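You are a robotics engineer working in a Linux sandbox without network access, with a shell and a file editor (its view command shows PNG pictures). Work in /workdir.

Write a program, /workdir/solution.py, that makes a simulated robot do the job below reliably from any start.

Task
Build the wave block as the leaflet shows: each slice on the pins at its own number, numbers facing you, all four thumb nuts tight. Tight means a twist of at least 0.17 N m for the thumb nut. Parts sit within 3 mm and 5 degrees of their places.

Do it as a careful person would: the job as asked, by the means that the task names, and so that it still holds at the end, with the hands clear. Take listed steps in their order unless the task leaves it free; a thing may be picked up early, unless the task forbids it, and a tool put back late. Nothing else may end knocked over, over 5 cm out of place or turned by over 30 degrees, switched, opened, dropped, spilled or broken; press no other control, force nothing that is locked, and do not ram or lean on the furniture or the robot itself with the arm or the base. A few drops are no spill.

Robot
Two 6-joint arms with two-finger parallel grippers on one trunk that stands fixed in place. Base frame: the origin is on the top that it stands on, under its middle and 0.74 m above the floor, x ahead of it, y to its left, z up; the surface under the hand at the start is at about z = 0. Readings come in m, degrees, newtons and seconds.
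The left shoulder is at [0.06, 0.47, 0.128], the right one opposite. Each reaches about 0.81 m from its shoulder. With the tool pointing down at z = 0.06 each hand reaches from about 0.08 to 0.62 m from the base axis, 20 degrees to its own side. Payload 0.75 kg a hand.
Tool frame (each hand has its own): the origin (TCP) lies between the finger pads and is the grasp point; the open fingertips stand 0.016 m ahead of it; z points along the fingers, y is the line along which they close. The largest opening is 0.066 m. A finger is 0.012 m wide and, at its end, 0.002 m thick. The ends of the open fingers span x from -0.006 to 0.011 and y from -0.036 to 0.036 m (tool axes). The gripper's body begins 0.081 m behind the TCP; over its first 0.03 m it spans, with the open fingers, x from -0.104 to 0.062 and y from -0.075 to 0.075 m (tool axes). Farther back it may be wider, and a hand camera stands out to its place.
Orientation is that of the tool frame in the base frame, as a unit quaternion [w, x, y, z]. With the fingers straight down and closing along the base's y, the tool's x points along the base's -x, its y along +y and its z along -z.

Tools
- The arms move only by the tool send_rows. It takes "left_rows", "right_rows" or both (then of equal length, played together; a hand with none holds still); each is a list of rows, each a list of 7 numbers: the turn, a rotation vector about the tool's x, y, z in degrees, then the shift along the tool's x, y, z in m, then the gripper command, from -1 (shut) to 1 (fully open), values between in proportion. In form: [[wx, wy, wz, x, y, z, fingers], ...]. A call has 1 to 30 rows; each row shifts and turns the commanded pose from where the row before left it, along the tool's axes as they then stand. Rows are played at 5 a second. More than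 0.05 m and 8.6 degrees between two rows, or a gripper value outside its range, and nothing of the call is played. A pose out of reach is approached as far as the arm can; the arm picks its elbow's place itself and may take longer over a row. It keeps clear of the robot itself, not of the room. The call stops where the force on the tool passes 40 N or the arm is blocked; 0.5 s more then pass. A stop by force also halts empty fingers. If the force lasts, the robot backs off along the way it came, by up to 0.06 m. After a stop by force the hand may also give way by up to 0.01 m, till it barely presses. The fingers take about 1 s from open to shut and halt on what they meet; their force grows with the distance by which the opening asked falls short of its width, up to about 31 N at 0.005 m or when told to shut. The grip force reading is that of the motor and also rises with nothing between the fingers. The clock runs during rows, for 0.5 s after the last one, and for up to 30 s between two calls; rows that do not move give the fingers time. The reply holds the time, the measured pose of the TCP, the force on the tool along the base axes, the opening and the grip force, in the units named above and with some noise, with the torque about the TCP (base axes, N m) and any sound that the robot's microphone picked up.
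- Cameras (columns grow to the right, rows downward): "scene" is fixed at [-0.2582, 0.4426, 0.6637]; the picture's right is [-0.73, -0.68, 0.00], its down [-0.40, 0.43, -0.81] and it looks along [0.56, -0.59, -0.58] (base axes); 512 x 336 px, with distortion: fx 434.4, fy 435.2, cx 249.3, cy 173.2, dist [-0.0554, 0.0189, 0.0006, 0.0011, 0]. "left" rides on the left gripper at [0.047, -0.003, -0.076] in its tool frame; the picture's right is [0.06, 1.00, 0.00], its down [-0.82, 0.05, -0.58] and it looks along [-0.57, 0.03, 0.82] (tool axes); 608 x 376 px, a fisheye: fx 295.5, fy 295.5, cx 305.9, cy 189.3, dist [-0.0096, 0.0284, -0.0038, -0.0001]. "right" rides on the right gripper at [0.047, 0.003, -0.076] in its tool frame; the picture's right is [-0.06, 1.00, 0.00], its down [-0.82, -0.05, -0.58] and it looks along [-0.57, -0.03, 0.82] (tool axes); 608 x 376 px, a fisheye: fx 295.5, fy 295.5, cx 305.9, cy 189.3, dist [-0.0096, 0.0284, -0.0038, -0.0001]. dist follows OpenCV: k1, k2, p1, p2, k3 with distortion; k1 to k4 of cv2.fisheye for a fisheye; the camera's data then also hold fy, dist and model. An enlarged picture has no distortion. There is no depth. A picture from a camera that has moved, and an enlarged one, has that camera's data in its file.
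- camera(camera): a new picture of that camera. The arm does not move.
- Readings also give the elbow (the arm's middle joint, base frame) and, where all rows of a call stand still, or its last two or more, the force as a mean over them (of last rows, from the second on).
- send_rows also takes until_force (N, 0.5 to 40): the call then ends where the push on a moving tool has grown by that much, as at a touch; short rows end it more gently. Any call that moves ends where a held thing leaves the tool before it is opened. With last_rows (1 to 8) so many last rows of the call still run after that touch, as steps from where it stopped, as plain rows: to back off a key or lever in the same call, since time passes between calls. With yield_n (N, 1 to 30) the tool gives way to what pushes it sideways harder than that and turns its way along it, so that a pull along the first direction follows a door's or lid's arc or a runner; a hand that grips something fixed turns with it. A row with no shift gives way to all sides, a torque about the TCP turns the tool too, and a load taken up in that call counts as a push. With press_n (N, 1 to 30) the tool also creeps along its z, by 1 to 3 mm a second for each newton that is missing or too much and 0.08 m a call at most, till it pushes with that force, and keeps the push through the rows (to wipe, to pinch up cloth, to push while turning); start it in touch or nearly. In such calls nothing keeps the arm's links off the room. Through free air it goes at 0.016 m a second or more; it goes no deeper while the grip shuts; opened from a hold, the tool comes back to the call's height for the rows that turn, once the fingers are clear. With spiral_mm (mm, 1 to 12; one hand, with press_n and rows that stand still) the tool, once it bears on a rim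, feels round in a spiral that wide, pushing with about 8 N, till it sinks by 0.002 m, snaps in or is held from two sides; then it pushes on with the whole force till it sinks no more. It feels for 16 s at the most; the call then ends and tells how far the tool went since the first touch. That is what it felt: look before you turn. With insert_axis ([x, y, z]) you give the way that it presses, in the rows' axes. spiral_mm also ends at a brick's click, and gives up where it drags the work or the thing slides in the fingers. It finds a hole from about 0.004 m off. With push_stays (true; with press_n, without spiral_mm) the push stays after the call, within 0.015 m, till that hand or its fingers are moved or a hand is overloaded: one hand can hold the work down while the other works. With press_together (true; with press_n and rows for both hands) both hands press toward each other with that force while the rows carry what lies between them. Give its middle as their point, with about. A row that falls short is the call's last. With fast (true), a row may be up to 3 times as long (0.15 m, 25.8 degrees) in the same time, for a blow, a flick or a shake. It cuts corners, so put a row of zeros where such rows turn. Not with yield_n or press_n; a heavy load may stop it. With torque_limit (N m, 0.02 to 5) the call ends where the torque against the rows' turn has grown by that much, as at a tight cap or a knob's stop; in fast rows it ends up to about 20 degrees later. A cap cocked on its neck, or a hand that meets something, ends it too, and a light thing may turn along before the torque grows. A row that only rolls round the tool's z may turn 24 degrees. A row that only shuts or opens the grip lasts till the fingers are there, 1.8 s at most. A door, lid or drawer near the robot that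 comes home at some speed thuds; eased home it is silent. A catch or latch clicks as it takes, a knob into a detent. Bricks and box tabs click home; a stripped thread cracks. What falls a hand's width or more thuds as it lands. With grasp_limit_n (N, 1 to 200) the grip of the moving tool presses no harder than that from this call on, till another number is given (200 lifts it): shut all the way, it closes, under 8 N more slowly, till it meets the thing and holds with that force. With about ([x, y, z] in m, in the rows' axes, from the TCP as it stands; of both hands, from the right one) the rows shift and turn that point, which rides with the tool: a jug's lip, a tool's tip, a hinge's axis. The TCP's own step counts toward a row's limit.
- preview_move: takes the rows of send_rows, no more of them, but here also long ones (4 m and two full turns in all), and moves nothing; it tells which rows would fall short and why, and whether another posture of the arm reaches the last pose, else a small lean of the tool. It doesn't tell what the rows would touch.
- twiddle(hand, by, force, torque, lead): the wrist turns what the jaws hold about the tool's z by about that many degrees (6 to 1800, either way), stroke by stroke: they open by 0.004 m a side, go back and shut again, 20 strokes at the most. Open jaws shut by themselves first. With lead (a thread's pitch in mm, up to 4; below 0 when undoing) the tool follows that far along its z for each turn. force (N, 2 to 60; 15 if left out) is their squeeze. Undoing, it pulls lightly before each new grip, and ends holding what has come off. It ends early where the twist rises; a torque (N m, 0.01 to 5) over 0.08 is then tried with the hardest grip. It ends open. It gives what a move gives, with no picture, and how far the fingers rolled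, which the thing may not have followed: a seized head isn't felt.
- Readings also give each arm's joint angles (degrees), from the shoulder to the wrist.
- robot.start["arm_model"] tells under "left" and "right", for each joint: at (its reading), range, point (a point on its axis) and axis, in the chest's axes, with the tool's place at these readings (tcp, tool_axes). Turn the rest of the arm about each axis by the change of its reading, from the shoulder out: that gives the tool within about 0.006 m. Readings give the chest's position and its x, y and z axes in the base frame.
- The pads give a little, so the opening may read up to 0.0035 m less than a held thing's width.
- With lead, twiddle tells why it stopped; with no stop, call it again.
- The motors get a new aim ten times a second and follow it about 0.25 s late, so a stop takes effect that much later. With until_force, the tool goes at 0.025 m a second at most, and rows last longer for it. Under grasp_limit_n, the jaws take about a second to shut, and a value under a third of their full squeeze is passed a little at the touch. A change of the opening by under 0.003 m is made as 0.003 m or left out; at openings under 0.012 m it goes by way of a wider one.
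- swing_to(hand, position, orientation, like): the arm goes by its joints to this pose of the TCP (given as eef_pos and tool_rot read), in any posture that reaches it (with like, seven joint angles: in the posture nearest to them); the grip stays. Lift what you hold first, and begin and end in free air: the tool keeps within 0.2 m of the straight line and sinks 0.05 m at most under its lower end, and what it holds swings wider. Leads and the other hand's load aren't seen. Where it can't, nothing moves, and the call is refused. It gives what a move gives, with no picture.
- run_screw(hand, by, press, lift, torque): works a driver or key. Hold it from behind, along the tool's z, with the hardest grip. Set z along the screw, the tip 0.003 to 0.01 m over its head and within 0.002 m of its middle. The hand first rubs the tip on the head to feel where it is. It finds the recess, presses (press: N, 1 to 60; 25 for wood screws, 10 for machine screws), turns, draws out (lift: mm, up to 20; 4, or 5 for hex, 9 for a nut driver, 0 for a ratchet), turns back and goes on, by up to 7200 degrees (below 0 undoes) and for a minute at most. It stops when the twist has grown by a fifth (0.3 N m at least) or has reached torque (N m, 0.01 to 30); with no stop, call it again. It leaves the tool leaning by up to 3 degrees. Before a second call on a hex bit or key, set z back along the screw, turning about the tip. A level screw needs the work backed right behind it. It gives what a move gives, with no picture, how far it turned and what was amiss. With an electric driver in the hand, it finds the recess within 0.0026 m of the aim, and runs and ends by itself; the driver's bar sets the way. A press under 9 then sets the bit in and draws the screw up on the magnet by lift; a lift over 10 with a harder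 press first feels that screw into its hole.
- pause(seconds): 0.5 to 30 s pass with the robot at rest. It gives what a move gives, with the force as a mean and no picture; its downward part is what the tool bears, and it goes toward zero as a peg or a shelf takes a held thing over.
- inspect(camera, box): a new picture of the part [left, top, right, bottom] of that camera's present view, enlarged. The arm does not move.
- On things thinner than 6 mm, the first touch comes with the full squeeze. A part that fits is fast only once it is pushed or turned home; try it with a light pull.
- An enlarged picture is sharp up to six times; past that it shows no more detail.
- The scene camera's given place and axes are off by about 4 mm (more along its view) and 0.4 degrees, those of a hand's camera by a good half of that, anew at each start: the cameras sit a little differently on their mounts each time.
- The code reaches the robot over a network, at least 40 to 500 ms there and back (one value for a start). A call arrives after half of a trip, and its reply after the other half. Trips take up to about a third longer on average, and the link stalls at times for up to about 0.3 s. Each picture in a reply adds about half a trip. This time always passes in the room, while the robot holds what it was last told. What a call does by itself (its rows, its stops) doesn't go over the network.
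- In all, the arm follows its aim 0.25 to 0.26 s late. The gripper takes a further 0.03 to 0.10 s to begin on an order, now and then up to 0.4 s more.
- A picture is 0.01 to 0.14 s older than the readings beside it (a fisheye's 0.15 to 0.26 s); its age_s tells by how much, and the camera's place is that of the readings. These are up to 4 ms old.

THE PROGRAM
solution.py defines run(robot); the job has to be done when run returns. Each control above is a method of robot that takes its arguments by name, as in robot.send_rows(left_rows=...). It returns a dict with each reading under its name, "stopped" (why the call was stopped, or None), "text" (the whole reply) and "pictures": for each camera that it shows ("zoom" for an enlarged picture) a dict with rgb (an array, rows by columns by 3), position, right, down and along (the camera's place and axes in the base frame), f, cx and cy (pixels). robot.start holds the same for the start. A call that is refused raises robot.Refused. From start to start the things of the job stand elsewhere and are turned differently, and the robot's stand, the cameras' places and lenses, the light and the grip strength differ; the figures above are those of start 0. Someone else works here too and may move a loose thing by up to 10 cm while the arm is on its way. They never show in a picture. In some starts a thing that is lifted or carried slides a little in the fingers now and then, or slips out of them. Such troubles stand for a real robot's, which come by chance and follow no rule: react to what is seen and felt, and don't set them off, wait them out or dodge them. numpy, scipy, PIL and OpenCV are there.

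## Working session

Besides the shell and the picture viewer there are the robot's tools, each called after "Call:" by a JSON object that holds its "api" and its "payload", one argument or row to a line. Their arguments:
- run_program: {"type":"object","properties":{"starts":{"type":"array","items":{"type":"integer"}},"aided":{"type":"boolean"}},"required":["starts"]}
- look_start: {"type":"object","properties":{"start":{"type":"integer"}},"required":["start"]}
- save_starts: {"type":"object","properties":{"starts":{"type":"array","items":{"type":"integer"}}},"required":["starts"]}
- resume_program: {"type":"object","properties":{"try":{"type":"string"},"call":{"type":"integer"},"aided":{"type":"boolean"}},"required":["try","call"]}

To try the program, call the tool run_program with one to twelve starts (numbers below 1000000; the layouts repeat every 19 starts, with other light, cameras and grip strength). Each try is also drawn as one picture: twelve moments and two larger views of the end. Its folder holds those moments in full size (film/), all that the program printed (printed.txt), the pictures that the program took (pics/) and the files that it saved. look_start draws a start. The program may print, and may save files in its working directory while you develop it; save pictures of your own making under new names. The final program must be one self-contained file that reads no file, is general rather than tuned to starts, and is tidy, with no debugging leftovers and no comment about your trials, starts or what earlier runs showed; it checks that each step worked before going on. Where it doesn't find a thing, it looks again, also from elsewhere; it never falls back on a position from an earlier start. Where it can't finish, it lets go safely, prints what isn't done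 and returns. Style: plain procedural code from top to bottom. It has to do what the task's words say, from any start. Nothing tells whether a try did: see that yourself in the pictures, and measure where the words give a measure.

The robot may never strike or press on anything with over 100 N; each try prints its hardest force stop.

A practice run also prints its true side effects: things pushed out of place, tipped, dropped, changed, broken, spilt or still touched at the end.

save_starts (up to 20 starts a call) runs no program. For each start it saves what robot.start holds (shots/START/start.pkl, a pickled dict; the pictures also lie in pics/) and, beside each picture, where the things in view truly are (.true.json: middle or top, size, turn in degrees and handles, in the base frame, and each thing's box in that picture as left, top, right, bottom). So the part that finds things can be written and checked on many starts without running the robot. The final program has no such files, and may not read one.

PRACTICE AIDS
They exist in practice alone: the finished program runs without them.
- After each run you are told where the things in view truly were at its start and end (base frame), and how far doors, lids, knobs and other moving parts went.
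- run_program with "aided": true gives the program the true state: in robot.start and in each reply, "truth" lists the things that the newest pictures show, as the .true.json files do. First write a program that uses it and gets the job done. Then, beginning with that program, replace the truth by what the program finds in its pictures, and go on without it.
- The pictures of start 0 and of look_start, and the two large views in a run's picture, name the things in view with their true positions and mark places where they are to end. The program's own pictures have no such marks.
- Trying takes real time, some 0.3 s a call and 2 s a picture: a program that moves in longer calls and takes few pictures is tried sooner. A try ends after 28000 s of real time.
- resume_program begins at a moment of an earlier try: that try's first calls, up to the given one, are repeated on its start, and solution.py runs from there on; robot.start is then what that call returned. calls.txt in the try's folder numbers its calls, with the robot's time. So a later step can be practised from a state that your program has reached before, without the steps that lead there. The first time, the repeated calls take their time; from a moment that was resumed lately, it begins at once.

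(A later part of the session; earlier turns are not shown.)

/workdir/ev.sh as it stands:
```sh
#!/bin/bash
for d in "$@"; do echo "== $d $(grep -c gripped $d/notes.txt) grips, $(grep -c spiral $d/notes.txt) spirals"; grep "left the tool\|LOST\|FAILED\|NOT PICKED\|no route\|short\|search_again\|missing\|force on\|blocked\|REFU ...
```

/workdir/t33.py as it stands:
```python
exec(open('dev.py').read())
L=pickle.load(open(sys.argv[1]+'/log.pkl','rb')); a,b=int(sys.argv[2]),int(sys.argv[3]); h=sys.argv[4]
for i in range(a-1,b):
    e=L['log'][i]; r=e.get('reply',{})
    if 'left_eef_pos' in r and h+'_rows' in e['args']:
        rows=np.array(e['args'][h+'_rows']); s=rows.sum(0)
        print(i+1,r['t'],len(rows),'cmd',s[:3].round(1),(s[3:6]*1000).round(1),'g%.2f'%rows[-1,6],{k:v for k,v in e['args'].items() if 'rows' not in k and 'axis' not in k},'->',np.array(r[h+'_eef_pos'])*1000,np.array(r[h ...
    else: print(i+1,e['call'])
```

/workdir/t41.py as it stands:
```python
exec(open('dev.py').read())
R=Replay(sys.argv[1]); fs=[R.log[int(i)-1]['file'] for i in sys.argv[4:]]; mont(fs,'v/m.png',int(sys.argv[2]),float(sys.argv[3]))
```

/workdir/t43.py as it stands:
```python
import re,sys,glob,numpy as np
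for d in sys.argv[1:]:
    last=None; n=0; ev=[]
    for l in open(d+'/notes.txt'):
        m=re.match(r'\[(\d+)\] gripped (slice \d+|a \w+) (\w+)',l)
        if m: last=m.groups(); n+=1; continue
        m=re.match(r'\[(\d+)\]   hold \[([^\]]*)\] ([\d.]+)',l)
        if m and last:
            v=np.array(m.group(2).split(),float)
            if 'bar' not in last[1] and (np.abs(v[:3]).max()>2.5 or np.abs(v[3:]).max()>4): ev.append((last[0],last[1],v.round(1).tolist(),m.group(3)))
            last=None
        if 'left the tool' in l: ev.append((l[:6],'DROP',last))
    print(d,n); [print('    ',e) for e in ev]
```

Call:
{"api": "run_program", "payload": {
  "starts": [97,98,102,105,108,109,111,114,118,119,120,123]
}}

```text
start 97: the program ran to its end; ended at 1639 s after 945 calls; force stops 0; side effects: none; picture: runs/021_start97/film.png
truly, at the start (base frame, m): contour slice middle [0.327, -0.443, 0.036], turned -124.0 degrees; contour slice middle [0.262, 0.236, 0.039], turned -89.0 degrees; contour slice middle [0.466, -0.471, 0.039], turned -95.0 degrees; contour slice middle [0.507, 0.15, 0.038], turned -104.0 degrees; contour slice middle [0.446, -0.351, 0.035], turned -87.0 degrees; contour slice middle [0.227, 0.096, 0.031], turned -108.0 degrees; contour slice middle [0.381, 0.259, 0.028], turned -88.0 degrees; contour slice middle [0.428, -0.428, 0.029], turned -99.0 degrees; contour slice middle [0.254, 0.165, 0.033], turned -120.0 degrees; contour slice middle [0.25, -0.368, 0.038], turned -85.0 degrees; contour slice middle [0.464, 0.104, 0.043], turned -84.0 degrees; contour slice middle [0.35, -0.348, 0.046], turned -104.0 degrees; spacer block middle [0.471, 0.001, 0.008], turned 3.0 degrees; clamp bar middle [0.368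, -0.13, 0.008], turned -89.0 degrees; spacer block middle [0.474, -0.258, 0.008], turned 0.0 degrees; clamp bar middle [0.415, -0.133, 0.008], turned -85.0 degrees
truly, at the end (base frame, m): contour slice middle [0.275, -0.04, 0.05], turned -90.0 degrees; contour slice middle [0.275, -0.059, 0.053], turned -90.0 degrees; contour slice middle [0.275, -0.078, 0.053], turned -90.0 degrees; contour slice middle [0.275, -0.097, 0.052], turned -90.0 degrees; contour slice middle [0.275, -0.116, 0.049], turned -90.0 degrees; contour slice middle [0.275, -0.135, 0.045], turned -90.0 degrees; contour slice middle [0.275, -0.154, 0.042], turned -90.0 degrees; contour slice middle [0.275, -0.173, 0.043], turned -90.0 degrees; contour slice middle [0.275, -0.192, 0.047], turned -90.0 degrees; contour slice middle [0.275, -0.211, 0.052], turned -90.0 degrees; contour slice middle [0.275, -0.23, 0.057], turned -90.0 degrees; contour slice middle [0.275, -0.249, 0.06], turned -90.0 degrees; spacer block middle [0.275, 0.004, 0.021], turned 90.0 degrees; clamp bar middle [0.245, -0.145, 0.036], turned -90.0 degrees; spacer block middle [0.275, -0.295, 0.021], turned 90.0 degrees; clamp bar middle [0.306, -0.144, 0.036], turned -90.0 degrees
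The wave block is built and its four nuts are tight.
calls 945 real 1642 cpu 52

start 98: the program ran to its end; ended at 1624 s after 849 calls; force stops 0; side effects: none; picture: runs/021_start98/film.png
truly, at the start (base frame, m): contour slice middle [0.234, -0.349, 0.036], turned -108.0 degrees; contour slice middle [0.26, 0.197, 0.039], turned -100.0 degrees; contour slice middle [0.43, -0.48, 0.039], turned -110.0 degrees; contour slice middle [0.42, 0.154, 0.038], turned -93.0 degrees; contour slice middle [0.333, -0.448, 0.035], turned -77.0 degrees; contour slice middle [0.334, 0.061, 0.031], turned -84.0 degrees; contour slice middle [0.538, 0.162, 0.028], turned -121.0 degrees; contour slice middle [0.427, -0.409, 0.029], turned -119.0 degrees; contour slice middle [0.214, 0.093, 0.033], turned -69.0 degrees; contour slice middle [0.234, -0.512, 0.038], turned -87.0 degrees; contour slice middle [0.466, 0.082, 0.043], turned -54.0 degrees; contour slice middle [0.226, -0.424, 0.046], turned -116.0 degrees; spacer block middle [0.473, -0.061, 0.008], turned -14.0 degrees; clamp bar middle [0.353, -0.132, 0.008], turned -93.0 degrees; spacer block middle [0.466, -0.211, 0.008], turned 165.0 degrees; clamp bar middle [0.407, -0.134, 0.008], turned -86.0 degrees
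truly, at the end (base frame, m): contour slice middle [0.275, -0.04, 0.05], turned -90.0 degrees; contour slice middle [0.275, -0.059, 0.053], turned -90.0 degrees; contour slice middle [0.275, -0.078, 0.053], turned -90.0 degrees; contour slice middle [0.275, -0.097, 0.052], turned -90.0 degrees; contour slice middle [0.275, -0.116, 0.049], turned -90.0 degrees; contour slice middle [0.275, -0.135, 0.045], turned -90.0 degrees; contour slice middle [0.275, -0.154, 0.042], turned -90.0 degrees; contour slice middle [0.275, -0.173, 0.043], turned -90.0 degrees; contour slice middle [0.275, -0.192, 0.047], turned -90.0 degrees; contour slice middle [0.275, -0.211, 0.052], turned -90.0 degrees; contour slice middle [0.275, -0.23, 0.057], turned -90.0 degrees; contour slice middle [0.275, -0.249, 0.06], turned -90.0 degrees; spacer block middle [0.276, 0.006, 0.021], turned -90.0 degrees; clamp bar middle [0.244, -0.144, 0.037], turned -90.0 degrees; spacer block middle [0.275, -0.296, 0.021], turned -90.0 degrees; clamp bar middle [0.306, -0.145, 0.036], turned -90.0 degrees
Not done: 1 of the nuts not in place.
calls 849 real 1608 cpu 75

start 102: the program ran to its end; ended at 1607 s after 989 calls; force stops 0; side effects: none; picture: runs/021_start102/film.png
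truly, at the start (base frame, m): contour slice middle [0.318, -0.493, 0.036], turned -102.0 degrees; contour slice middle [0.206, 0.164, 0.039], turned -91.0 degrees; contour slice middle [0.423, -0.536, 0.039], turned -76.0 degrees; contour slice middle [0.505, 0.093, 0.038], turned -92.0 degrees; contour slice middle [0.428, -0.379, 0.035], turned 95.0 degrees; contour slice middle [0.319, 0.04, 0.031], turned -120.0 degrees; contour slice middle [0.369, 0.129, 0.028], turned -123.0 degrees; contour slice middle [0.503, -0.474, 0.029], turned 82.0 degrees; contour slice middle [0.212, 0.019, 0.033], turned -93.0 degrees; contour slice middle [0.258, -0.552, 0.038], turned -98.0 degrees; contour slice middle [0.466, 0.027, 0.043], turned -76.0 degrees; contour slice middle [0.324, -0.44, 0.046], turned -97.0 degrees; spacer block middle [0.471, -0.078, 0.008], turned 12.0 degrees; clamp bar middle [0.358, -0.167, 0.008], turned -87.0 degrees; spacer block middle [0.467, -0.194, 0.008], turned 8.0 degrees; clamp bar middle [0.4, -0.159, 0.008], turned -89.0 degrees
truly, at the end (base frame, m): contour slice middle [0.275, -0.09, 0.05], turned -90.0 degrees; contour slice middle [0.275, -0.109, 0.053], turned -90.0 degrees; contour slice middle [0.275, -0.128, 0.053], turned -90.0 degrees; contour slice middle [0.275, -0.147, 0.052], turned -90.0 degrees; contour slice middle [0.275, -0.166, 0.049], turned -90.0 degrees; contour slice middle [0.275, -0.185, 0.045], turned -90.0 degrees; contour slice middle [0.275, -0.204, 0.042], turned -90.0 degrees; contour slice middle [0.275, -0.223, 0.043], turned -90.0 degrees; contour slice middle [0.275, -0.242, 0.047], turned -90.0 degrees; contour slice middle [0.275, -0.261, 0.052], turned -90.0 degrees; contour slice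 middle [0.275, -0.28, 0.057], turned -90.0 degrees; contour slice middle [0.275, -0.299, 0.06], turned -90.0 degrees; spacer block middle [0.275, -0.046, 0.021], turned 90.0 degrees; clamp bar middle [0.245, -0.196, 0.036], turned -90.0 degrees; spacer block middle [0.275, -0.345, 0.021], turned -90.0 degrees; clamp bar middle [0.306, -0.195, 0.036], turned -90.0 degrees
The wave block is built and its four nuts are tight.
calls 989 real 1576 cpu 67

start 105: the program ran to its end; ended at 1501 s after 960 calls; force stops 0; side effects: none; picture: runs/021_start105/film.png
truly, at the start (base frame, m): contour slice middle [0.226, -0.366, 0.036], turned -106.0 degrees; contour slice middle [0.456, 0.101, 0.039], turned -95.0 degrees; contour slice middle [0.544, -0.464, 0.039], turned -124.0 degrees; contour slice middle [0.313, 0.217, 0.038], turned -66.0 degrees; contour slice middle [0.454, -0.369, 0.035], turned -85.0 degrees; contour slice middle [0.341, 0.077, 0.031], turned 138.0 degrees; contour slice middle [0.477, 0.217, 0.028], turned 144.0 degrees; contour slice middle [0.44, -0.439, 0.029], turned -91.0 degrees; contour slice middle [0.305, 0.157, 0.033], turned -88.0 degrees; contour slice middle [0.357, -0.509, 0.038], turned -73.0 degrees; contour slice middle [0.429, 0.054, 0.043], turned -101.0 degrees; contour slice middle [0.34, -0.389, 0.046], turned -78.0 degrees; spacer block middle [0.485, -0.09, 0.008], turned -3.0 degrees; clamp bar middle [0.351, -0.176, 0.008], turned -94.0 degrees; spacer block middle [0.461, -0.296, 0.008], turned 179.0 degrees; clamp bar middle [0.417, -0.173, 0.008], turned -92.0 degrees
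truly, at the end (base frame, m): contour slice middle [0.275, -0.04, 0.05], turned -90.0 degrees; contour slice middle [0.275, -0.059, 0.053], turned -90.0 degrees; contour slice middle [0.275, -0.078, 0.053], turned -90.0 degrees; contour slice middle [0.275, -0.097, 0.052], turned -90.0 degrees; contour slice middle [0.275, -0.116, 0.049], turned -90.0 degrees; contour slice middle [0.275, -0.135, 0.045], turned -90.0 degrees; contour slice middle [0.275, -0.154, 0.042], turned -90.0 degrees; contour slice middle [0.275, -0.173, 0.043], turned -90.0 degrees; contour slice middle [0.275, -0.192, 0.047], turned -90.0 degrees; contour slice middle [0.275, -0.211, 0.052], turned -90.0 degrees; contour slice middle [0.275, -0.23, 0.057], turned -90.0 degrees; contour slice middle [0.275, -0.25, 0.06], turned -90.0 degrees; spacer block middle [0.275, 0.006, 0.021], turned -90.0 degrees; clamp bar middle [0.245, -0.145, 0.036], turned -90.0 degrees; spacer block middle [0.275, -0.294, 0.021], turned 90.0 degrees; clamp bar middle [0.306, -0.144, 0.036], turned -90.0 degrees
Not done: a nut perhaps not all the way down.
calls 960 real 1495 cpu 58

start 108: the program ran to its end; ended at 1908 s after 930 calls; force stops 0; side effects: none; picture: runs/021_start108/film.png
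truly, at the start (base frame, m): contour slice middle [0.323, -0.431, 0.036], turned -89.0 degrees; contour slice middle [0.206, 0.229, 0.039], turned -83.0 degrees; contour slice middle [0.448, -0.508, 0.039], turned -105.0 degrees; contour slice middle [0.435, 0.128, 0.038], turned -91.0 degrees; contour slice middle [0.426, -0.378, 0.035], turned -71.0 degrees; contour slice middle [0.305, 0.098, 0.031], turned -103.0 degrees; contour slice middle [0.387, 0.219, 0.028], turned 107.0 degrees; contour slice middle [0.49, -0.444, 0.029], turned -90.0 degrees; contour slice middle [0.313, 0.157, 0.033], turned -62.0 degrees; contour slice middle [0.311, -0.489, 0.038], turned -121.0 degrees; contour slice middle [0.421, 0.031, 0.043], turned -87.0 degrees; contour slice middle [0.312, -0.391, 0.046], turned -90.0 degrees; spacer block middle [0.422, -0.088, 0.008], turned -5.0 degrees; clamp bar middle [0.373, -0.158, 0.008], turned -92.0 degrees; spacer block middle [0.454, -0.277, 0.008], turned -21.0 degrees; clamp bar middle [0.507, 0.08, 0.008], turned 90.0 degrees
truly, at the end (base frame, m): contour slice middle [0.275, -0.04, 0.05], turned -90.0 degrees; contour slice middle [0.275, -0.059, 0.053], turned -90.0 degrees; contour slice middle [0.275, -0.078, 0.053], turned -90.0 degrees; contour slice middle [0.275, -0.097, 0.052], turned -90.0 degrees; contour slice middle [0.275, -0.116, 0.049], turned -90.0 degrees; contour slice middle [0.275, -0.135, 0.045], turned -90.0 degrees; contour slice middle [0.275, -0.154, 0.042], turned -90.0 degrees; contour slice middle [0.275, -0.173, 0.043], turned -90.0 degrees; contour slice middle [0.275, -0.192, 0.047], turned -90.0 degrees; contour slice middle [0.275, -0.211, 0.052], turned -90.0 degrees; contour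 slice middle [0.275, -0.23, 0.057], turned -90.0 degrees; contour slice middle [0.275, -0.249, 0.06], turned -90.0 degrees; spacer block middle [0.276, 0.006, 0.021], turned -90.0 degrees; clamp bar middle [0.245, -0.144, 0.036], turned -90.0 degrees; spacer block middle [0.275, -0.295, 0.021], turned 90.0 degrees; clamp bar middle [0.306, -0.145, 0.036], turned 90.0 degrees
The wave block is built and its four nuts are tight.
calls 930 real 1686 cpu 49

start 109: the program ran to its end; ended at 1563 s after 1001 calls; force stops 0; side effects: none; picture: runs/021_start109/film.png
truly, at the start (base frame, m): contour slice middle [0.382, -0.418, 0.036], turned 90.0 degrees; contour slice middle [0.322, 0.241, 0.039], turned -112.0 degrees; contour slice middle [0.481, -0.508, 0.039], turned -92.0 degrees; contour slice middle [0.466, 0.133, 0.038], turned -115.0 degrees; contour slice middle [0.435, -0.38, 0.035], turned -93.0 degrees; contour slice middle [0.254, 0.053, 0.031], turned -88.0 degrees; contour slice middle [0.486, 0.203, 0.028], turned 61.0 degrees; contour slice middle [0.589, -0.448, 0.029], turned 168.0 degrees; contour slice middle [0.363, 0.169, 0.033], turned -67.0 degrees; contour slice middle [0.385, -0.49, 0.038], turned -88.0 degrees; contour slice middle [0.459, 0.05, 0.043], turned -101.0 degrees; contour slice middle [0.429, -0.341, 0.046], turned -94.0 degrees; spacer block middle [0.468, -0.068, 0.008], turned -21.0 degrees; clamp bar middle [0.35, -0.149, 0.008], turned -87.0 degrees; spacer block middle [0.47, -0.178, 0.008], turned -39.0 degrees; clamp bar middle [0.409, -0.146, 0.008], turned -88.0 degrees
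truly, at the end (base frame, m): contour slice middle [0.275, -0.04, 0.05], turned -90.0 degrees; contour slice middle [0.275, -0.059, 0.053], turned -90.0 degrees; contour slice middle [0.275, -0.078, 0.053], turned -90.0 degrees; contour slice middle [0.275, -0.097, 0.052], turned -90.0 degrees; contour slice middle [0.275, -0.116, 0.049], turned -90.0 degrees; contour slice middle [0.275, -0.135, 0.045], turned -90.0 degrees; contour slice middle [0.275, -0.154, 0.042], turned -90.0 degrees; contour slice middle [0.275, -0.173, 0.043], turned -90.0 degrees; contour slice middle [0.275, -0.192, 0.047], turned -90.0 degrees; contour slice middle [0.275, -0.211, 0.052], turned -90.0 degrees; contour slice middle [0.275, -0.23, 0.057], turned -90.0 degrees; contour slice middle [0.275, -0.249, 0.06], turned -90.0 degrees; spacer block middle [0.274, 0.005, 0.021], turned -90.0 degrees; clamp bar middle [0.245, -0.145, 0.036], turned -90.0 degrees; spacer block middle [0.276, -0.295, 0.021], turned -90.0 degrees; clamp bar middle [0.306, -0.145, 0.036], turned -90.0 degrees
The wave block is built and its four nuts are tight.
calls 1001 real 1609 cpu 61

start 111: the program ran to its end; ended at 1859 s after 1019 calls; force stops 0; side effects: none; picture: runs/021_start111/film.png
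truly, at the start (base frame, m): contour slice middle [0.309, -0.461, 0.036], turned -93.0 degrees; contour slice middle [0.224, 0.204, 0.039], turned -85.0 degrees; contour slice middle [0.42, -0.472, 0.039], turned -96.0 degrees; contour slice middle [0.433, 0.154, 0.038], turned -97.0 degrees; contour slice middle [0.403, -0.364, 0.035], turned -93.0 degrees; contour slice middle [0.313, 0.104, 0.031], turned -120.0 degrees; contour slice middle [0.553, 0.209, 0.028], turned 161.0 degrees; contour slice middle [0.514, -0.383, 0.029], turned -153.0 degrees; contour slice middle [0.332, 0.175, 0.033], turned -108.0 degrees; contour slice middle [0.303, -0.515, 0.038], turned -96.0 degrees; contour slice middle [0.437, 0.074, 0.043], turned -90.0 degrees; contour slice middle [0.28, -0.379, 0.046], turned -91.0 degrees; spacer block middle [0.472, -0.08, 0.008], turned -176.0 degrees; clamp bar middle [0.348, -0.173, 0.008], turned -95.0 degrees; spacer block middle [0.473, -0.26, 0.008], turned 19.0 degrees; clamp bar middle [0.414, -0.157, 0.008], turned -87.0 degrees
truly, at the end (base frame, m): contour slice middle [0.275, -0.04, 0.05], turned -90.0 degrees; contour slice middle [0.275, -0.059, 0.053], turned -90.0 degrees; contour slice middle [0.275, -0.078, 0.053], turned -90.0 degrees; contour slice middle [0.275, -0.097, 0.052], turned -90.0 degrees; contour slice middle [0.275, -0.116, 0.049], turned -90.0 degrees; contour slice middle [0.275, -0.135, 0.045], turned -90.0 degrees; contour slice middle [0.275, -0.154, 0.042], turned -90.0 degrees; contour slice middle [0.275, -0.173, 0.043], turned -90.0 degrees; contour slice middle [0.275, -0.192, 0.047], turned -90.0 degrees; contour slice middle [0.275, -0.212, 0.052], turned -90.0 degrees; contour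 slice middle [0.275, -0.231, 0.057], turned -90.0 degrees; contour slice middle [0.275, -0.25, 0.06], turned -90.0 degrees; spacer block middle [0.275, 0.005, 0.021], turned 90.0 degrees; clamp bar middle [0.245, -0.145, 0.036], turned -90.0 degrees; spacer block middle [0.276, -0.295, 0.021], turned -90.0 degrees; clamp bar middle [0.306, -0.145, 0.036], turned -90.0 degrees
The wave block is built and its four nuts are tight.
calls 1019 real 1771 cpu 78

start 114: the program ran to its end; ended at 1596 s after 894 calls; force stops 0; side effects: none; picture: runs/021_start114/film.png
truly, at the start (base frame, m): contour slice middle [0.249, -0.432, 0.036], turned -83.0 degrees; contour slice middle [0.174, 0.072, 0.039], turned -68.0 degrees; contour slice middle [0.448, -0.496, 0.039], turned -101.0 degrees; contour slice middle [0.372, 0.139, 0.038], turned -89.0 degrees; contour slice middle [0.355, -0.42, 0.035], turned -177.0 degrees; contour slice middle [0.287, 0.071, 0.031], turned 53.0 degrees; contour slice middle [0.451, 0.197, 0.028], turned 111.0 degrees; contour slice middle [0.476, -0.426, 0.029], turned -53.0 degrees; contour slice middle [0.277, 0.174, 0.033], turned -96.0 degrees; contour slice middle [0.275, -0.478, 0.038], turned -93.0 degrees; contour slice middle [0.417, 0.103, 0.043], turned -89.0 degrees; contour slice middle [0.272, -0.385, 0.046], turned -93.0 degrees; spacer block middle [0.403, -0.056, 0.008], turned -176.0 degrees; clamp bar middle [0.315, -0.178, 0.008], turned -84.0 degrees; spacer block middle [0.409, -0.319, 0.008], turned -6.0 degrees; clamp bar middle [0.366, -0.149, 0.008], turned -89.0 degrees
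truly, at the end (base frame, m): contour slice middle [0.225, -0.041, 0.05], turned -90.0 degrees; contour slice middle [0.225, -0.06, 0.053], turned -90.0 degrees; contour slice middle [0.225, -0.078, 0.053], turned -90.0 degrees; contour slice middle [0.225, -0.097, 0.052], turned -90.0 degrees; contour slice middle [0.225, -0.117, 0.049], turned -90.0 degrees; contour slice middle [0.225, -0.135, 0.045], turned -90.0 degrees; contour slice middle [0.225, -0.154, 0.042], turned -90.0 degrees; contour slice middle [0.225, -0.173, 0.043], turned -90.0 degrees; contour slice middle [0.225, -0.193, 0.047], turned -90.0 degrees; contour slice middle [0.225, -0.212, 0.052], turned -90.0 degrees; contour slice middle [0.225, -0.23, 0.057], turned -90.0 degrees; contour slice middle [0.225, -0.249, 0.06], turned -90.0 degrees; spacer block middle [0.225, 0.005, 0.021], turned 90.0 degrees; clamp bar middle [0.194, -0.145, 0.037], turned -90.0 degrees; spacer block middle [0.226, -0.295, 0.022], turned 90.0 degrees; clamp bar middle [0.256, -0.144, 0.036], turned -90.0 degrees
Not done: 1 of the nuts not in place.
calls 894 real 1582 cpu 54

start 118: the program ran to its end; ended at 1754 s after 1008 calls; force stops 0; side effects: none; picture: runs/021_start118/film.png
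truly, at the start (base frame, m): contour slice middle [0.293, -0.4, 0.036], turned -74.0 degrees; contour slice middle [0.349, 0.225, 0.039], turned -106.0 degrees; contour slice middle [0.507, -0.481, 0.039], turned -96.0 degrees; contour slice middle [0.445, 0.139, 0.038], turned -109.0 degrees; contour slice middle [0.49, -0.362, 0.035], turned -2.0 degrees; contour slice middle [0.323, 0.135, 0.031], turned -67.0 degrees; contour slice middle [0.54, 0.177, 0.028], turned -154.0 degrees; contour slice middle [0.382, -0.495, 0.029], turned -98.0 degrees; contour slice middle [0.22, 0.066, 0.033], turned -59.0 degrees; contour slice middle [0.248, -0.506, 0.038], turned -75.0 degrees; contour slice middle [0.448, 0.047, 0.043], turned -87.0 degrees; contour slice middle [0.4, -0.378, 0.046], turned -114.0 degrees; spacer block middle [0.472, -0.137, 0.008], turned -10.0 degrees; clamp bar middle [0.374, -0.169, 0.008], turned -87.0 degrees; spacer block middle [0.477, -0.253, 0.008], turned 0.0 degrees; clamp bar middle [0.427, -0.156, 0.008], turned -91.0 degrees
truly, at the end (base frame, m): contour slice middle [0.275, -0.04, 0.05], turned -90.0 degrees; contour slice middle [0.275, -0.059, 0.053], turned -90.0 degrees; contour slice middle [0.275, -0.078, 0.053], turned -90.0 degrees; contour slice middle [0.275, -0.097, 0.052], turned -90.0 degrees; contour slice middle [0.275, -0.116, 0.049], turned -90.0 degrees; contour slice middle [0.275, -0.135, 0.045], turned -90.0 degrees; contour slice middle [0.275, -0.154, 0.042], turned -90.0 degrees; contour slice middle [0.275, -0.173, 0.043], turned -90.0 degrees; contour slice middle [0.275, -0.193, 0.047], turned -90.0 degrees; contour slice middle [0.275, -0.211, 0.052], turned -90.0 degrees; contour slice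 middle [0.275, -0.231, 0.057], turned -90.0 degrees; contour slice middle [0.275, -0.249, 0.06], turned -90.0 degrees; spacer block middle [0.275, 0.005, 0.021], turned 90.0 degrees; clamp bar middle [0.244, -0.144, 0.036], turned -90.0 degrees; spacer block middle [0.275, -0.295, 0.021], turned 90.0 degrees; clamp bar middle [0.305, -0.145, 0.036], turned -90.0 degrees
The wave block is built and its four nuts are tight.
calls 1008 real 1721 cpu 66

start 119: the program ran to its end; ended at 1840 s after 1029 calls; force stops 0; side effects: none; picture: runs/021_start119/film.png
truly, at the start (base frame, m): contour slice middle [0.328, -0.398, 0.036], turned -80.0 degrees; contour slice middle [0.3, 0.232, 0.039], turned -82.0 degrees; contour slice middle [0.438, -0.506, 0.039], turned -67.0 degrees; contour slice middle [0.433, 0.119, 0.038], turned -98.0 degrees; contour slice middle [0.483, -0.353, 0.035], turned -167.0 degrees; contour slice middle [0.33, 0.071, 0.031], turned 121.0 degrees; contour slice middle [0.405, 0.226, 0.028], turned -153.0 degrees; contour slice middle [0.43, -0.435, 0.029], turned -96.0 degrees; contour slice middle [0.214, 0.1, 0.033], turned -95.0 degrees; contour slice middle [0.307, -0.497, 0.038], turned -79.0 degrees; contour slice middle [0.431, 0.066, 0.043], turned -85.0 degrees; contour slice middle [0.338, -0.348, 0.046], turned -101.0 degrees; spacer block middle [0.352, -0.056, 0.008], turned -172.0 degrees; clamp bar middle [0.177, -0.26, 0.008], turned -87.0 degrees; spacer block middle [0.472, -0.143, 0.008], turned -169.0 degrees; clamp bar middle [0.418, -0.145, 0.008], turned -88.0 degrees
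truly, at the end (base frame, m): contour slice middle [0.275, -0.04, 0.05], turned -90.0 degrees; contour slice middle [0.275, -0.059, 0.053], turned -90.0 degrees; contour slice middle [0.275, -0.078, 0.053], turned -90.0 degrees; contour slice middle [0.275, -0.097, 0.052], turned -90.0 degrees; contour slice middle [0.275, -0.116, 0.049], turned -90.0 degrees; contour slice middle [0.275, -0.135, 0.045], turned -90.0 degrees; contour slice middle [0.275, -0.154, 0.042], turned -90.0 degrees; contour slice middle [0.275, -0.173, 0.043], turned -90.0 degrees; contour slice middle [0.275, -0.192, 0.047], turned -90.0 degrees; contour slice middle [0.275, -0.211, 0.052], turned -90.0 degrees; contour slice middle [0.275, -0.23, 0.057], turned -90.0 degrees; contour slice middle [0.275, -0.249, 0.06], turned -90.0 degrees; spacer block middle [0.276, 0.005, 0.021], turned 91.0 degrees; clamp bar middle [0.244, -0.144, 0.036], turned -90.0 degrees; spacer block middle [0.276, -0.295, 0.021], turned -90.0 degrees; clamp bar middle [0.305, -0.144, 0.036], turned -90.0 degrees
The wave block is built and its four nuts are tight.
calls 1029 real 1750 cpu 58

start 120: the program ran to its end; ended at 1602 s after 914 calls; force stops 0; side effects: none; picture: runs/021_start120/film.png
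truly, at the start (base frame, m): contour slice middle [0.284, -0.419, 0.036], turned -56.0 degrees; contour slice middle [0.383, 0.23, 0.039], turned -60.0 degrees; contour slice middle [0.437, -0.506, 0.039], turned -78.0 degrees; contour slice middle [0.436, 0.162, 0.038], turned -115.0 degrees; contour slice middle [0.443, -0.341, 0.035], turned -75.0 degrees; contour slice middle [0.253, 0.062, 0.031], turned 111.0 degrees; contour slice middle [0.488, 0.288, 0.028], turned 136.0 degrees; contour slice middle [0.428, -0.42, 0.029], turned -104.0 degrees; contour slice middle [0.252, 0.124, 0.033], turned -107.0 degrees; contour slice middle [0.333, -0.473, 0.038], turned -92.0 degrees; contour slice middle [0.504, 0.097, 0.043], turned -84.0 degrees; contour slice middle [0.297, -0.352, 0.046], turned -79.0 degrees; spacer block middle [0.459, -0.076, 0.008], turned -26.0 degrees; clamp bar middle [0.359, -0.153, 0.008], turned -89.0 degrees; spacer block middle [0.472, -0.195, 0.008], turned 10.0 degrees; clamp bar middle [0.403, -0.108, 0.008], turned -89.0 degrees
truly, at the end (base frame, m): contour slice middle [0.275, -0.04, 0.05], turned -90.0 degrees; contour slice middle [0.275, -0.059, 0.053], turned -90.0 degrees; contour slice middle [0.275, -0.078, 0.053], turned -90.0 degrees; contour slice middle [0.275, -0.097, 0.052], turned -90.0 degrees; contour slice middle [0.275, -0.116, 0.049], turned -90.0 degrees; contour slice middle [0.275, -0.135, 0.045], turned -90.0 degrees; contour slice middle [0.275, -0.154, 0.042], turned -90.0 degrees; contour slice middle [0.275, -0.173, 0.043], turned -90.0 degrees; contour slice middle [0.275, -0.192, 0.047], turned -90.0 degrees; contour slice middle [0.275, -0.211, 0.052], turned -90.0 degrees; contour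 slice middle [0.275, -0.23, 0.057], turned -90.0 degrees; contour slice middle [0.275, -0.249, 0.06], turned -90.0 degrees; spacer block middle [0.275, 0.006, 0.021], turned -90.0 degrees; clamp bar middle [0.244, -0.145, 0.036], turned -90.0 degrees; spacer block middle [0.276, -0.295, 0.021], turned -90.0 degrees; clamp bar middle [0.306, -0.145, 0.036], turned -90.0 degrees
The wave block is built and its four nuts are tight.
calls 914 real 1590 cpu 57

start 123: the program ran to its end; ended at 1754 s after 912 calls; force stops 0; side effects: wave nut on the floor; picture: runs/021_start123/film.png
truly, at the start (base frame, m): contour slice middle [0.277, -0.45, 0.036], turned -91.0 degrees; contour slice middle [0.242, 0.239, 0.039], turned -109.0 degrees; contour slice middle [0.487, -0.503, 0.039], turned -82.0 degrees; contour slice middle [0.48, 0.127, 0.038], turned -80.0 degrees; contour slice middle [0.429, -0.381, 0.035], turned -92.0 degrees; contour slice middle [0.388, 0.049, 0.031], turned -2.0 degrees; contour slice middle [0.471, 0.243, 0.028], turned -39.0 degrees; contour slice middle [0.584, -0.432, 0.029], turned 81.0 degrees; contour slice middle [0.231, 0.093, 0.033], turned -104.0 degrees; contour slice middle [0.435, -0.428, 0.038], turned -101.0 degrees; contour slice middle [0.466, 0.068, 0.043], turned -107.0 degrees; contour slice middle [0.31, -0.384, 0.046], turned -95.0 degrees; spacer block middle [0.475, -0.073, 0.008], turned -7.0 degrees; clamp bar middle [0.346, -0.184, 0.008], turned -85.0 degrees; spacer block middle [0.451, -0.262, 0.008], turned 170.0 degrees; clamp bar middle [0.407, -0.186, 0.008], turned -89.0 degrees
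truly, at the end (base frame, m): contour slice middle [0.275, -0.04, 0.05], turned -90.0 degrees; contour slice middle [0.275, -0.059, 0.053], turned -90.0 degrees; contour slice middle [0.275, -0.078, 0.053], turned -90.0 degrees; contour slice middle [0.275, -0.097, 0.052], turned -90.0 degrees; contour slice middle [0.275, -0.116, 0.049], turned -90.0 degrees; contour slice middle [0.275, -0.135, 0.045], turned -90.0 degrees; contour slice middle [0.275, -0.154, 0.042], turned -90.0 degrees; contour slice middle [0.275, -0.173, 0.043], turned -90.0 degrees; contour slice middle [0.275, -0.192, 0.047], turned -90.0 degrees; contour slice middle [0.275, -0.211, 0.052], turned -90.0 degrees; contour slice middle [0.275, -0.23, 0.057], turned -90.0 degrees; contour slice middle [0.275, -0.249, 0.06], turned -90.0 degrees; spacer block middle [0.275, 0.005, 0.021], turned -90.0 degrees; clamp bar middle [0.305, -0.144, 0.036], turned -90.0 degrees; spacer block middle [0.274, -0.295, 0.022], turned 90.0 degrees; clamp bar middle [0.245, -0.144, 0.037], turned -90.0 degrees
Not done: 1 of the nuts not in place.
calls 912 real 1677 cpu 106
```

```bash
cd /workdir && N=22 W=170 ./ev.sh runs/021_*
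```

```text
== runs/021_start102 27 grips, 1 spirals
[56] found {'slice': 12, 'spacer': 2, 'bar': 2, 'nut': 4} [8, 9]
[56] missing {'slice': 0, 'spacer': 0, 'bar': 0, 'nut': 0} [[ 0.25  0.31]
[368] NOT PICKED a spacer True
[377] search_again [ 0.47 -0.08] 4 [('a spacer', 0, [0.479, -0.022], 0.92)]
[477] no route right [ 0.31 -0.34  0.11] [ 0.03 -0.15  0.06]
[477] NOT PICKED a nut False
== runs/021_start105 30 grips, 0 spirals
[56] found {'slice': 12, 'spacer': 2, 'bar': 2, 'nut': 4} [9, 9]
[56] missing {'slice': 0, 'spacer': 0, 'bar': 0, 'nut': 0} [[ 0.71  0.07]
[86] FAILED slice 2 [(0.0429, [0.269, -0.062, 0.113])]
== runs/021_start108 27 grips, 1 spirals
[56] found {'slice': 12, 'spacer': 2, 'bar': 2, 'nut': 4} [9, 9]
[56] missing {'slice': 0, 'spacer': 0, 'bar': 0, 'nut': 0} [[ 0.26  0.36]
[424] NOT PICKED a bar True
[434] search_again [0.51 0.08] 4 [('a bar', 0, [0.447, 0.134], 0.96)]
== runs/021_start109 28 grips, 1 spirals
[56] found {'slice': 12, 'spacer': 2, 'bar': 2, 'nut': 4} [9, 9]
[56] missing {'slice': 0, 'spacer': 0, 'bar': 0, 'nut': 0} [[ 0.25  0.36]
[327] short right hand : row 7 (row 7: the arm is stretched; short by 0.008 m and 1.0 degrees) right joints allow a turn about the tool's z of: [200.0, -140.0] chest 
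== runs/021_start111 31 grips, 7 spirals
[56] found {'slice': 11, 'spacer': 2, 'bar': 2, 'nut': 4} [9, 9]
[56] missing {'slice': 1, 'spacer': 0, 'bar': 0, 'nut': 0} [[ 0.42 -0.47]
[65] search_again [ 0.42 -0.47] 4 [('slice 3', 0, [0.421, -0.473], 0.75)]
[806] NOT PICKED a nut True
[814] search_again [ 0.08 -0.3 ] 4 [('a nut', 0, [0.016, -0.332], 0.79)]
== runs/021_start114 29 grips, 3 spirals
[56] found {'slice': 12, 'spacer': 2, 'bar': 2, 'nut': 4} [8, 9]
[56] missing {'slice': 0, 'spacer': 0, 'bar': 0, 'nut': 0} [[0.21 0.36]
[96] short right hand : row 1 (row 1: the arm can't take that pose from this posture; short by 0.0 m and 4.0 degrees) right joints allow a turn about the tool's z of
[304] NOT PICKED slice 10 True
[312] search_again [ 0.27 -0.48] 4 []
[569] plan a nut [ 0.17 -0.46] cost inf
[581] plan a nut [ 0.17 -0.46] cost inf
[804] plan a nut [ 0.17 -0.46] cost inf
[804] plan a nut [ 0.17 -0.46] cost inf
== runs/021_start118 31 grips, 1 spirals
[56] found {'slice': 12, 'spacer': 2, 'bar': 2, 'nut': 4} [9, 9]
[56] missing {'slice': 0, 'spacer': 0, 'bar': 0, 'nut': 0} [[ 0.25  0.36]
== runs/021_start119 29 grips, 3 spirals
[56] found {'slice': 12, 'spacer': 2, 'bar': 2, 'nut': 4} [9, 9]
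[56] missing {'slice': 0, 'spacer': 0, 'bar': 0, 'nut': 0} [[ 0.26  0.36]
== runs/021_start120 26 grips, 1 spirals
[56] found {'slice': 12, 'spacer': 2, 'bar': 2, 'nut': 4} [9, 9]
[56] missing {'slice': 0, 'spacer': 0, 'bar': 0, 'nut': 0} [[ 0.26  0.37]
== runs/021_start123 28 grips, 3 spirals
[56] found {'slice': 12, 'spacer': 2, 'bar': 2, 'nut': 4} [9, 9]
[56] missing {'slice': 0, 'spacer': 0, 'bar': 0, 'nut': 0} [[ 0.25  0.36]
[392] plan a bar [ 0.35 -0.18] cost inf
[419] plan a bar [ 0.35 -0.18] cost inf
[419] plan a bar [ 0.35 -0.18] cost inf
[419] slide 2.32 [array([0.02988447, 0.00263009]), [('right', 0, np.float64(-0.153))]]
[542] stopped: stopped in row 8 (right hand): the held thing left the tool
[542] FAILED a nut [(0.0, [0.244, -0.483, 0.132])]
[544] LOST a nut [ 0.24 -0.48  0.11] 0
[553] search_again [ 0.24 -0.48] 4 []
[553] missing {'nut': 1} [[ 0.67 -0.58]
[561] search_again [ 0.67 -0.58] 4 []
[570] search_again [0.25 0.37] 4 []
[578] search_again [0.25 0.44] 4 []
[587] search_again [0.67 0.41] 4 []
[596] search_again [ 0.28 -0.46] 4 []
[596] search_again [ 0.1  -0.46] 0 []
[604] search_again [ 0.28 -0.28] 4 []
[613] search_again [ 0.46 -0.46] 4 []
[621] search_again [ 0.1  -0.28] 4 []
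[629] search_again [ 0.46 -0.28] 4 []
[637] search_again [ 0.28 -0.1 ] 4 []
== runs/021_start97 30 grips, 0 spirals
[56] found {'slice': 12, 'spacer': 2, 'bar': 2, 'nut': 4} [9, 9]
[56] missing {'slice': 0, 'spacer': 0, 'bar': 0, 'nut': 0} [[ 0.26  0.36]
== runs/021_start98 30 grips, 2 spirals
[56] found {'slice': 12, 'spacer': 2, 'bar': 2, 'nut': 4} [9, 9]
[56] missing {'slice': 0, 'spacer': 0, 'bar': 0, 'nut': 0} [[ 0.71  0.05]
[480] NOT PICKED a nut True
[488] search_again [0.05 0.15] 4 [('a nut', 1, [0.334, 0.326], 0.83)]
[709] plan a nut [0.33 0.33] cost inf
[721] plan a nut [0.33 0.33] cost inf
[734] plan a nut [0.33 0.33] cost inf
[802] plan a nut [0.33 0.33] cost inf
[802] plan a nut [0.33 0.33] cost inf
```

```bash
cd /workdir && awk -F'[][]' '$2>=474 && $2<=492' runs/021_start98/notes.txt | cut -c1-170; echo; awk -F'[][]' '$2>=528 && $2<=546' runs/021_start123/notes.txt | cut -c1-200; echo; grep -n "seated a nut\|checkpoint tight\|nut left\|nut right" runs/021_start105/notes.txt | cut -c1-150;  echo; awk -F'[][]' '$2>=80 && $2<=88' runs/021_start105/notes.txt | cut -c1-170
```

```text
[475]   plate [ 0.15 -0.11  0.92 -0.4   0.1   0.13] 0.57 647
[475]   seated a bar [ 0.08 -0.79  2.34 -0.59 -0.22  0.01] 0.60 116
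[476]   plate [ 0.6  -1.03 -1.53 -0.24  0.07  0.21] 0.63 652
[476]   seated a bar [ 0.27  0.74 -0.45  0.22  0.46 -0.19] 0.76 125
[476] checkpoint bar1
[476] plan a nut [0.05 0.15] cost 0.49 seat [0.24 0.  ] [('left', 0, 24)]
[480]   refit a nut [ 0.61 -0.75  0.03] 0.00 0.07 79 79
[480] NOT PICKED a nut True
[488]   again a nut 0.08 4 [-0.25  0.52 -0.14]
[488] search_again [0.05 0.15] 4 [('a nut', 1, [0.334, 0.326], 0.83)]
[488] checkpoint again
[488] plan a nut [0.11 0.01] cost 6.35 table [0.14 0.02] [('right', 25, 24)]
[491]   refit a nut [-0.46  0.32  0.68] -0.01 0.63 74 75
[492]    settle 0 [0.35 1.05 0.82] 0.64

[528]    twist -68.23 [0.07 0.01 0.31] [-0.2 -0.8 -0.7] 23.00 [247.26   5.65  66.6 ]
[529]    twist -63.80 [-0.04 -0.04  0.23] [-0.4  0.8 -0.8] 23.00 [247.27   5.59  66.59]
[530]    twist -59.83 [-0.08 -0.04  0.12] [-0.2  0.4 -0.1] 22.80 [247.3    5.61  66.61]
[533]   plate [ 1.04  0.34 -0.51 -0.27  0.31  0.17] 0.67 486
[533]   seated a nut [-0.42 -0.03  1.66  0.55 -0.17  0.  ] 0.66 79
[533] checkpoint tightened
[533] checkpoint nut0
[533] plan a nut [ 0.22 -0.5 ] cost 5.81 table [0.14 0.02] [('right', 12, 24)]
[536]   refit a nut [-0.5   0.35  0.48] -0.61 0.72 79 79
[537]    settle 0 [-1.12  0.96 -0.76] 0.15
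[539]   refit a nut [-0.14  0.22  0.19] -0.52 0.76 77 77
[539]    settle 0 [-1.31 -0.38  2.28] 0.24
[540]    settle 1 [-0.22 -0.13  0.12] 0.20
[541] gripped a nut right 22.40 24.00 [ 0.25  0.13  0.19 -0.04  0.28  0.1 ]
[542] stopped: stopped in row 8 (right hand): the held thing left the tool; the commanded pose is now the measured one
[542] FAILED a nut [(0.0, [0.244, -0.483, 0.132])]
[542] checkpoint failed
[544] LOST a nut [ 0.24 -0.48  0.11] 0

465:[507] gripped a nut right 22.20 24.00 [-0.56 -0.33 -0.09  0.21 -0.32  0.18]
476:[522] gripped a nut left 22.60 24.00 [-0.1   0.39  0.89 -0.37 -0.17 -0.  ]
477:[522] nut left stroke 135 [-70.89  32.32  74.38   4.17  69.34 -76.79]
529:[576]   seated a nut [-1.    0.14  2.41  0.24  0.19  0.05] 0.67 80
530:[576] checkpoint tightened
539:[584] gripped a nut right 23.00 24.00 [-0.58 -1.06 -0.85 -0.1  -0.14 -0.11]
540:[584] nut right stroke 45 [ 34.96  -1.02 124.08   0.42  57.54 -97.99]
663:[707]   seated a nut [ 0.28  0.21  0.05 -0.36  0.4  -0.13] 0.78 80
664:[707] checkpoint tightened
673:[716] gripped a nut left 21.30 24.00 [ 0.69  0.75 -2.19 -0.29 -0.   -0.06]
674:[716] nut left stroke 135 [-64.78  37.64  65.01   4.41  73.53 -32.07]
733:[778]   seated a nut [-0.55 -0.63  4.06 -0.92 -1.15 -0.01] 0.70 79
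734:[778] checkpoint tightened
743:[787] gripped a nut right 23.00 24.00 [-0.33 -0.45 -0.85  0.13  0.21  0.07]
744:[787] nut right stroke 45 [ 42.77  -9.46 133.52   0.47  56.59 -53.17]
860:[903]   seated a nut [-0.37 -0.11 -0.08 -0.06 -0.82  0.05] 0.70 80
861:[903] checkpoint tightened
876:[920]   seated a nut [-0.81  0.08  2.11  0.49 -0.02  0.17] 0.68 80
877:[920] checkpoint tightened
886:[931]   seated a nut [ 0.24 -0.26 -0.38  0.    0.33 -0.14] 0.18 80
887:[931] checkpoint tightened
899:[946]   seated a nut [ 0.19  0.47  0.5   0.15  0.3  -0.04] 0.71 80
900:[946] checkpoint tightened
910:[958]   seated a nut [-0.57 -0.04 -0.    0.26 -0.06  0.05] 0.78 80
911:[958] checkpoint tightened

[80]    settle 0 [ 0.97 -0.23 -0.17] 0.39
[82]   refit slice 2 [ 0.81 -1.06 -0.77] -0.22 0.64 127 171
[82]    settle 0 [-0.06  0.82  2.18] 0.50
[83]    settle 1 [-0.82  0.14 -0.02] 0.08
[84] gripped slice 2 left 42.80 44.00 [ 0.17 -0.73 -1.39  0.15  0.12 -0.17]
[85]    settle 0 [-1.34  0.27  1.11] 0.29
[86] FAILED slice 2 [(0.0429, [0.269, -0.062, 0.113])]
[86] checkpoint failed
```

```bash
cd /workdir && python3 t41.py runs/021_start98 3 1.0 480 482 484 486 488
```

```text
(no output)
```

View /workdir/v/m.png

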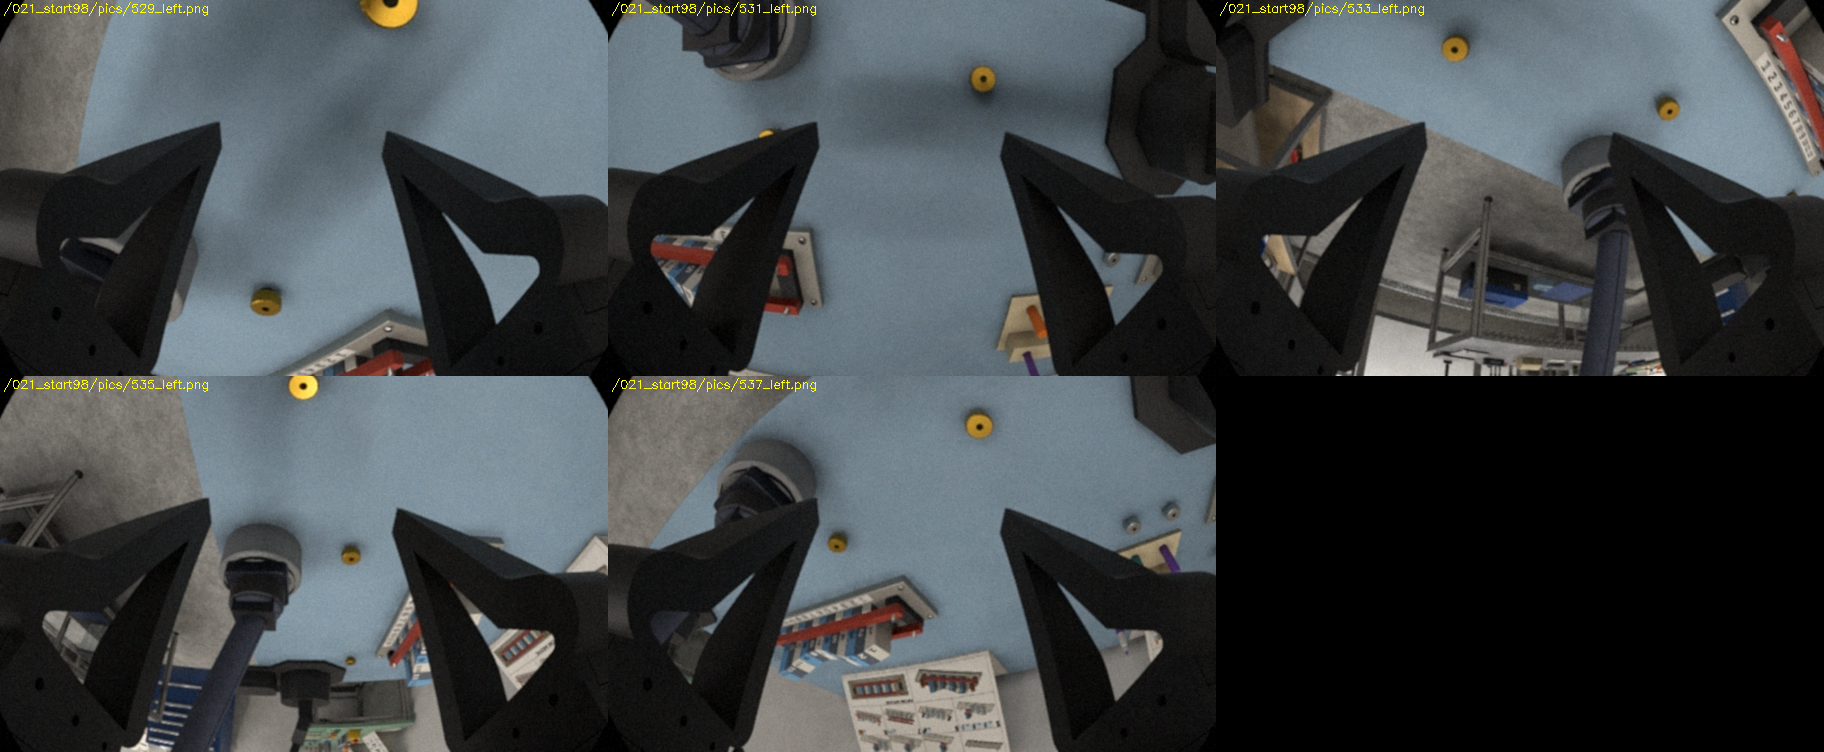

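```bash
cd /workdir && python3 t43.py runs/021_* | cut -c1-200; python3 t33.py runs/021_start123 539 544 right | cut -c1-220; python3 t33.py runs/021_start105 84 87 left | cut -c1-220
```

```text
runs/021_start102 27
     ('64', 'slice 1', [-0.1, 0.0, -6.9, 0.2, 0.2, -0.2], '0.75')
     ('112', 'slice 3', [0.2, 0.1, -3.5, -0.1, -0.1, 0.1], '0.65')
     ('150', 'slice 4', [-0.1, -0.2, -5.8, -0.1, -0.6, -0.1], '0.73')
     ('171', 'slice 5', [0.1, 0.2, -3.0, -0.0, 0.7, -0.0], '0.68')
     ('191', 'slice 6', [0.8, 0.0, -5.5, 0.1, 0.1, -0.2], '0.71')
     ('308', 'slice 11', [0.3, -0.0, -4.1, -0.1, 0.4, 0.1], '0.62')
     ('485', 'a nut', [0.4, 0.7, 3.0, 0.7, 0.2, 0.0], '0.71')
     ('558', 'a nut', [1.2, 0.4, -2.1, 1.8, -6.0, 0.0], '0.70')
runs/021_start105 30
     ('84', 'slice 2', [-4.4, -0.7, -1.1, -0.3, 3.3, -0.4], '0.44')
     ('134', 'slice 3', [-0.2, 0.1, -6.5, 0.4, -0.4, -0.3], '0.72')
     ('210', 'slice 6', [0.7, 0.1, -3.6, -0.2, 1.7, 0.1], '0.62')
     ('244', 'slice 7', [-1.0, -0.0, -3.5, 0.1, 0.5, -0.1], '0.63')
     ('259', 'slice 7', [-0.4, 0.1, -6.6, 0.0, 1.8, -0.0], '0.73')
     ('333', 'slice 10', [-0.2, 0.1, -6.9, 0.2, -3.0, 0.5], '0.56')
runs/021_start108 27
runs/021_start109 28
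     ('64', 'slice 1', [0.1, -0.1, -11.5, 0.4, 1.0, -0.1], '0.69')
     ('156', 'slice 4', [-0.0, -0.0, -6.2, 0.0, 1.8, -0.1], '0.75')
     ('248', 'slice 8', [0.7, 0.1, -9.5, 0.0, 1.3, -0.1], '0.69')
runs/021_start111 31
runs/021_start114 29
     ('126', 'slice 4', [0.4, 0.2, -6.1, 0.1, -0.7, 0.2], '0.75')
     ('320', 'slice 10', [-0.8, -1.8, -3.0, -0.1, -0.2, -0.5], '0.61')
runs/021_start118 31
     ('332', 'slice 11', [0.2, 0.2, -10.0, 0.2, -0.3, 0.2], '0.63')
     ('367', 'slice 12', [-3.0, -0.2, -1.3, 0.0, -3.3, 0.1], '0.70')
     ('427', 'a spacer', [0.2, 0.7, -2.5, 1.2, -0.0, -0.2], '0.80')
runs/021_start119 29
runs/021_start120 26
runs/021_start123 28
     ('252', 'slice 8', [0.5, 0.2, -5.1, 0.2, 2.0, -0.2], '0.68')
     ('[542] ', 'DROP', ('541', 'a nut', 'right'))
runs/021_start97 30
     ('64', 'slice 1', [0.0, 0.8, -3.5, 0.4, -0.4, -0.1], '0.77')
     ('84', 'slice 2', [0.2, -0.1, -3.9, 0.2, 0.2, 0.3], '0.70')
     ('135', 'slice 4', [0.3, 0.0, -3.6, 0.1, 0.6, 0.1], '0.74')
     ('260', 'slice 9', [-0.2, 0.2, -2.9, -0.0, -1.0, 0.1], '0.63')
     ('311', 'slice 11', [0.8, 0.0, -3.7, -0.0, 1.3, 0.3], '0.72')
     ('324', 'slice 11', [0.1, 0.5, -3.8, -0.0, -0.9, 0.6], '0.64')
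runs/021_start98 30
539 camera
540 957.6 2 cmd [-0.1 -0.7  0.5] [-6.1  1.  -0.9] g0.15 {} -> [ 222.3 -500.9   20.8] [-5.4  0.3  1.6] [-0.05  0.18  0.07] 38.4 0.0 
541 958.8 1 cmd [0. 0. 0.] [0. 0. 0.] g-1.00 {} -> [ 222.8 -500.9   20.8] [-2.8  0.   1.4] [0.01 0.17 0.03] 22.4 33.0 
542 961.5 30 cmd [-0.  -2.6 -0.3] [ 74.1 519.7 -36.4] g-1.00 {} -> [ 239.5 -489.8  132.5] [-0.8  0.3  0. ] [-0.05 -0.06  0.05] 0.0 23.1 stopped in row 8 (right hand):
543 962.4 1 cmd [0. 0. 0.] [0. 0. 0.] g-1.00 {} -> [ 239.5 -489.9  132.5] [0.4 0.4 0. ] [-0.06 -0.02  0.05] 0.0 23.4 
544 camera
84 127.7 1 cmd [0. 0. 0.] [0. 0. 0.] g-1.00 {} -> [454.8  92.2  40.1] [-4.9  4.5  3.6] [-0.14 -0.1   0.02] 42.8 33.4 
85 131.3 15 cmd [-0.4  3.1 -8.4] [ 160.   168.2 -145.1] g-1.00 {} -> [264.5 -62.3 168. ] [-3.1 10.  -4. ] [-0.11 -0.06 -0.04] 42.8 32.6 
86 132.8 5 cmd [1.  2.  1.4] [ 5.9  0.3 65.6] g-1.00 {} -> [269.2 -76.7 111.7] [ 1.3 -3.8  1.2] [0.1  0.05 0.01] 42.9 32.6 
87 133.6 1 cmd [0. 0. 0.] [0. 0. 0.] g-1.00 {} -> [269.8 -75.9 106.9] [ 1.  -3.2  2.6] [ 0.11  0.12 -0.02] 42.9 33.7 
```

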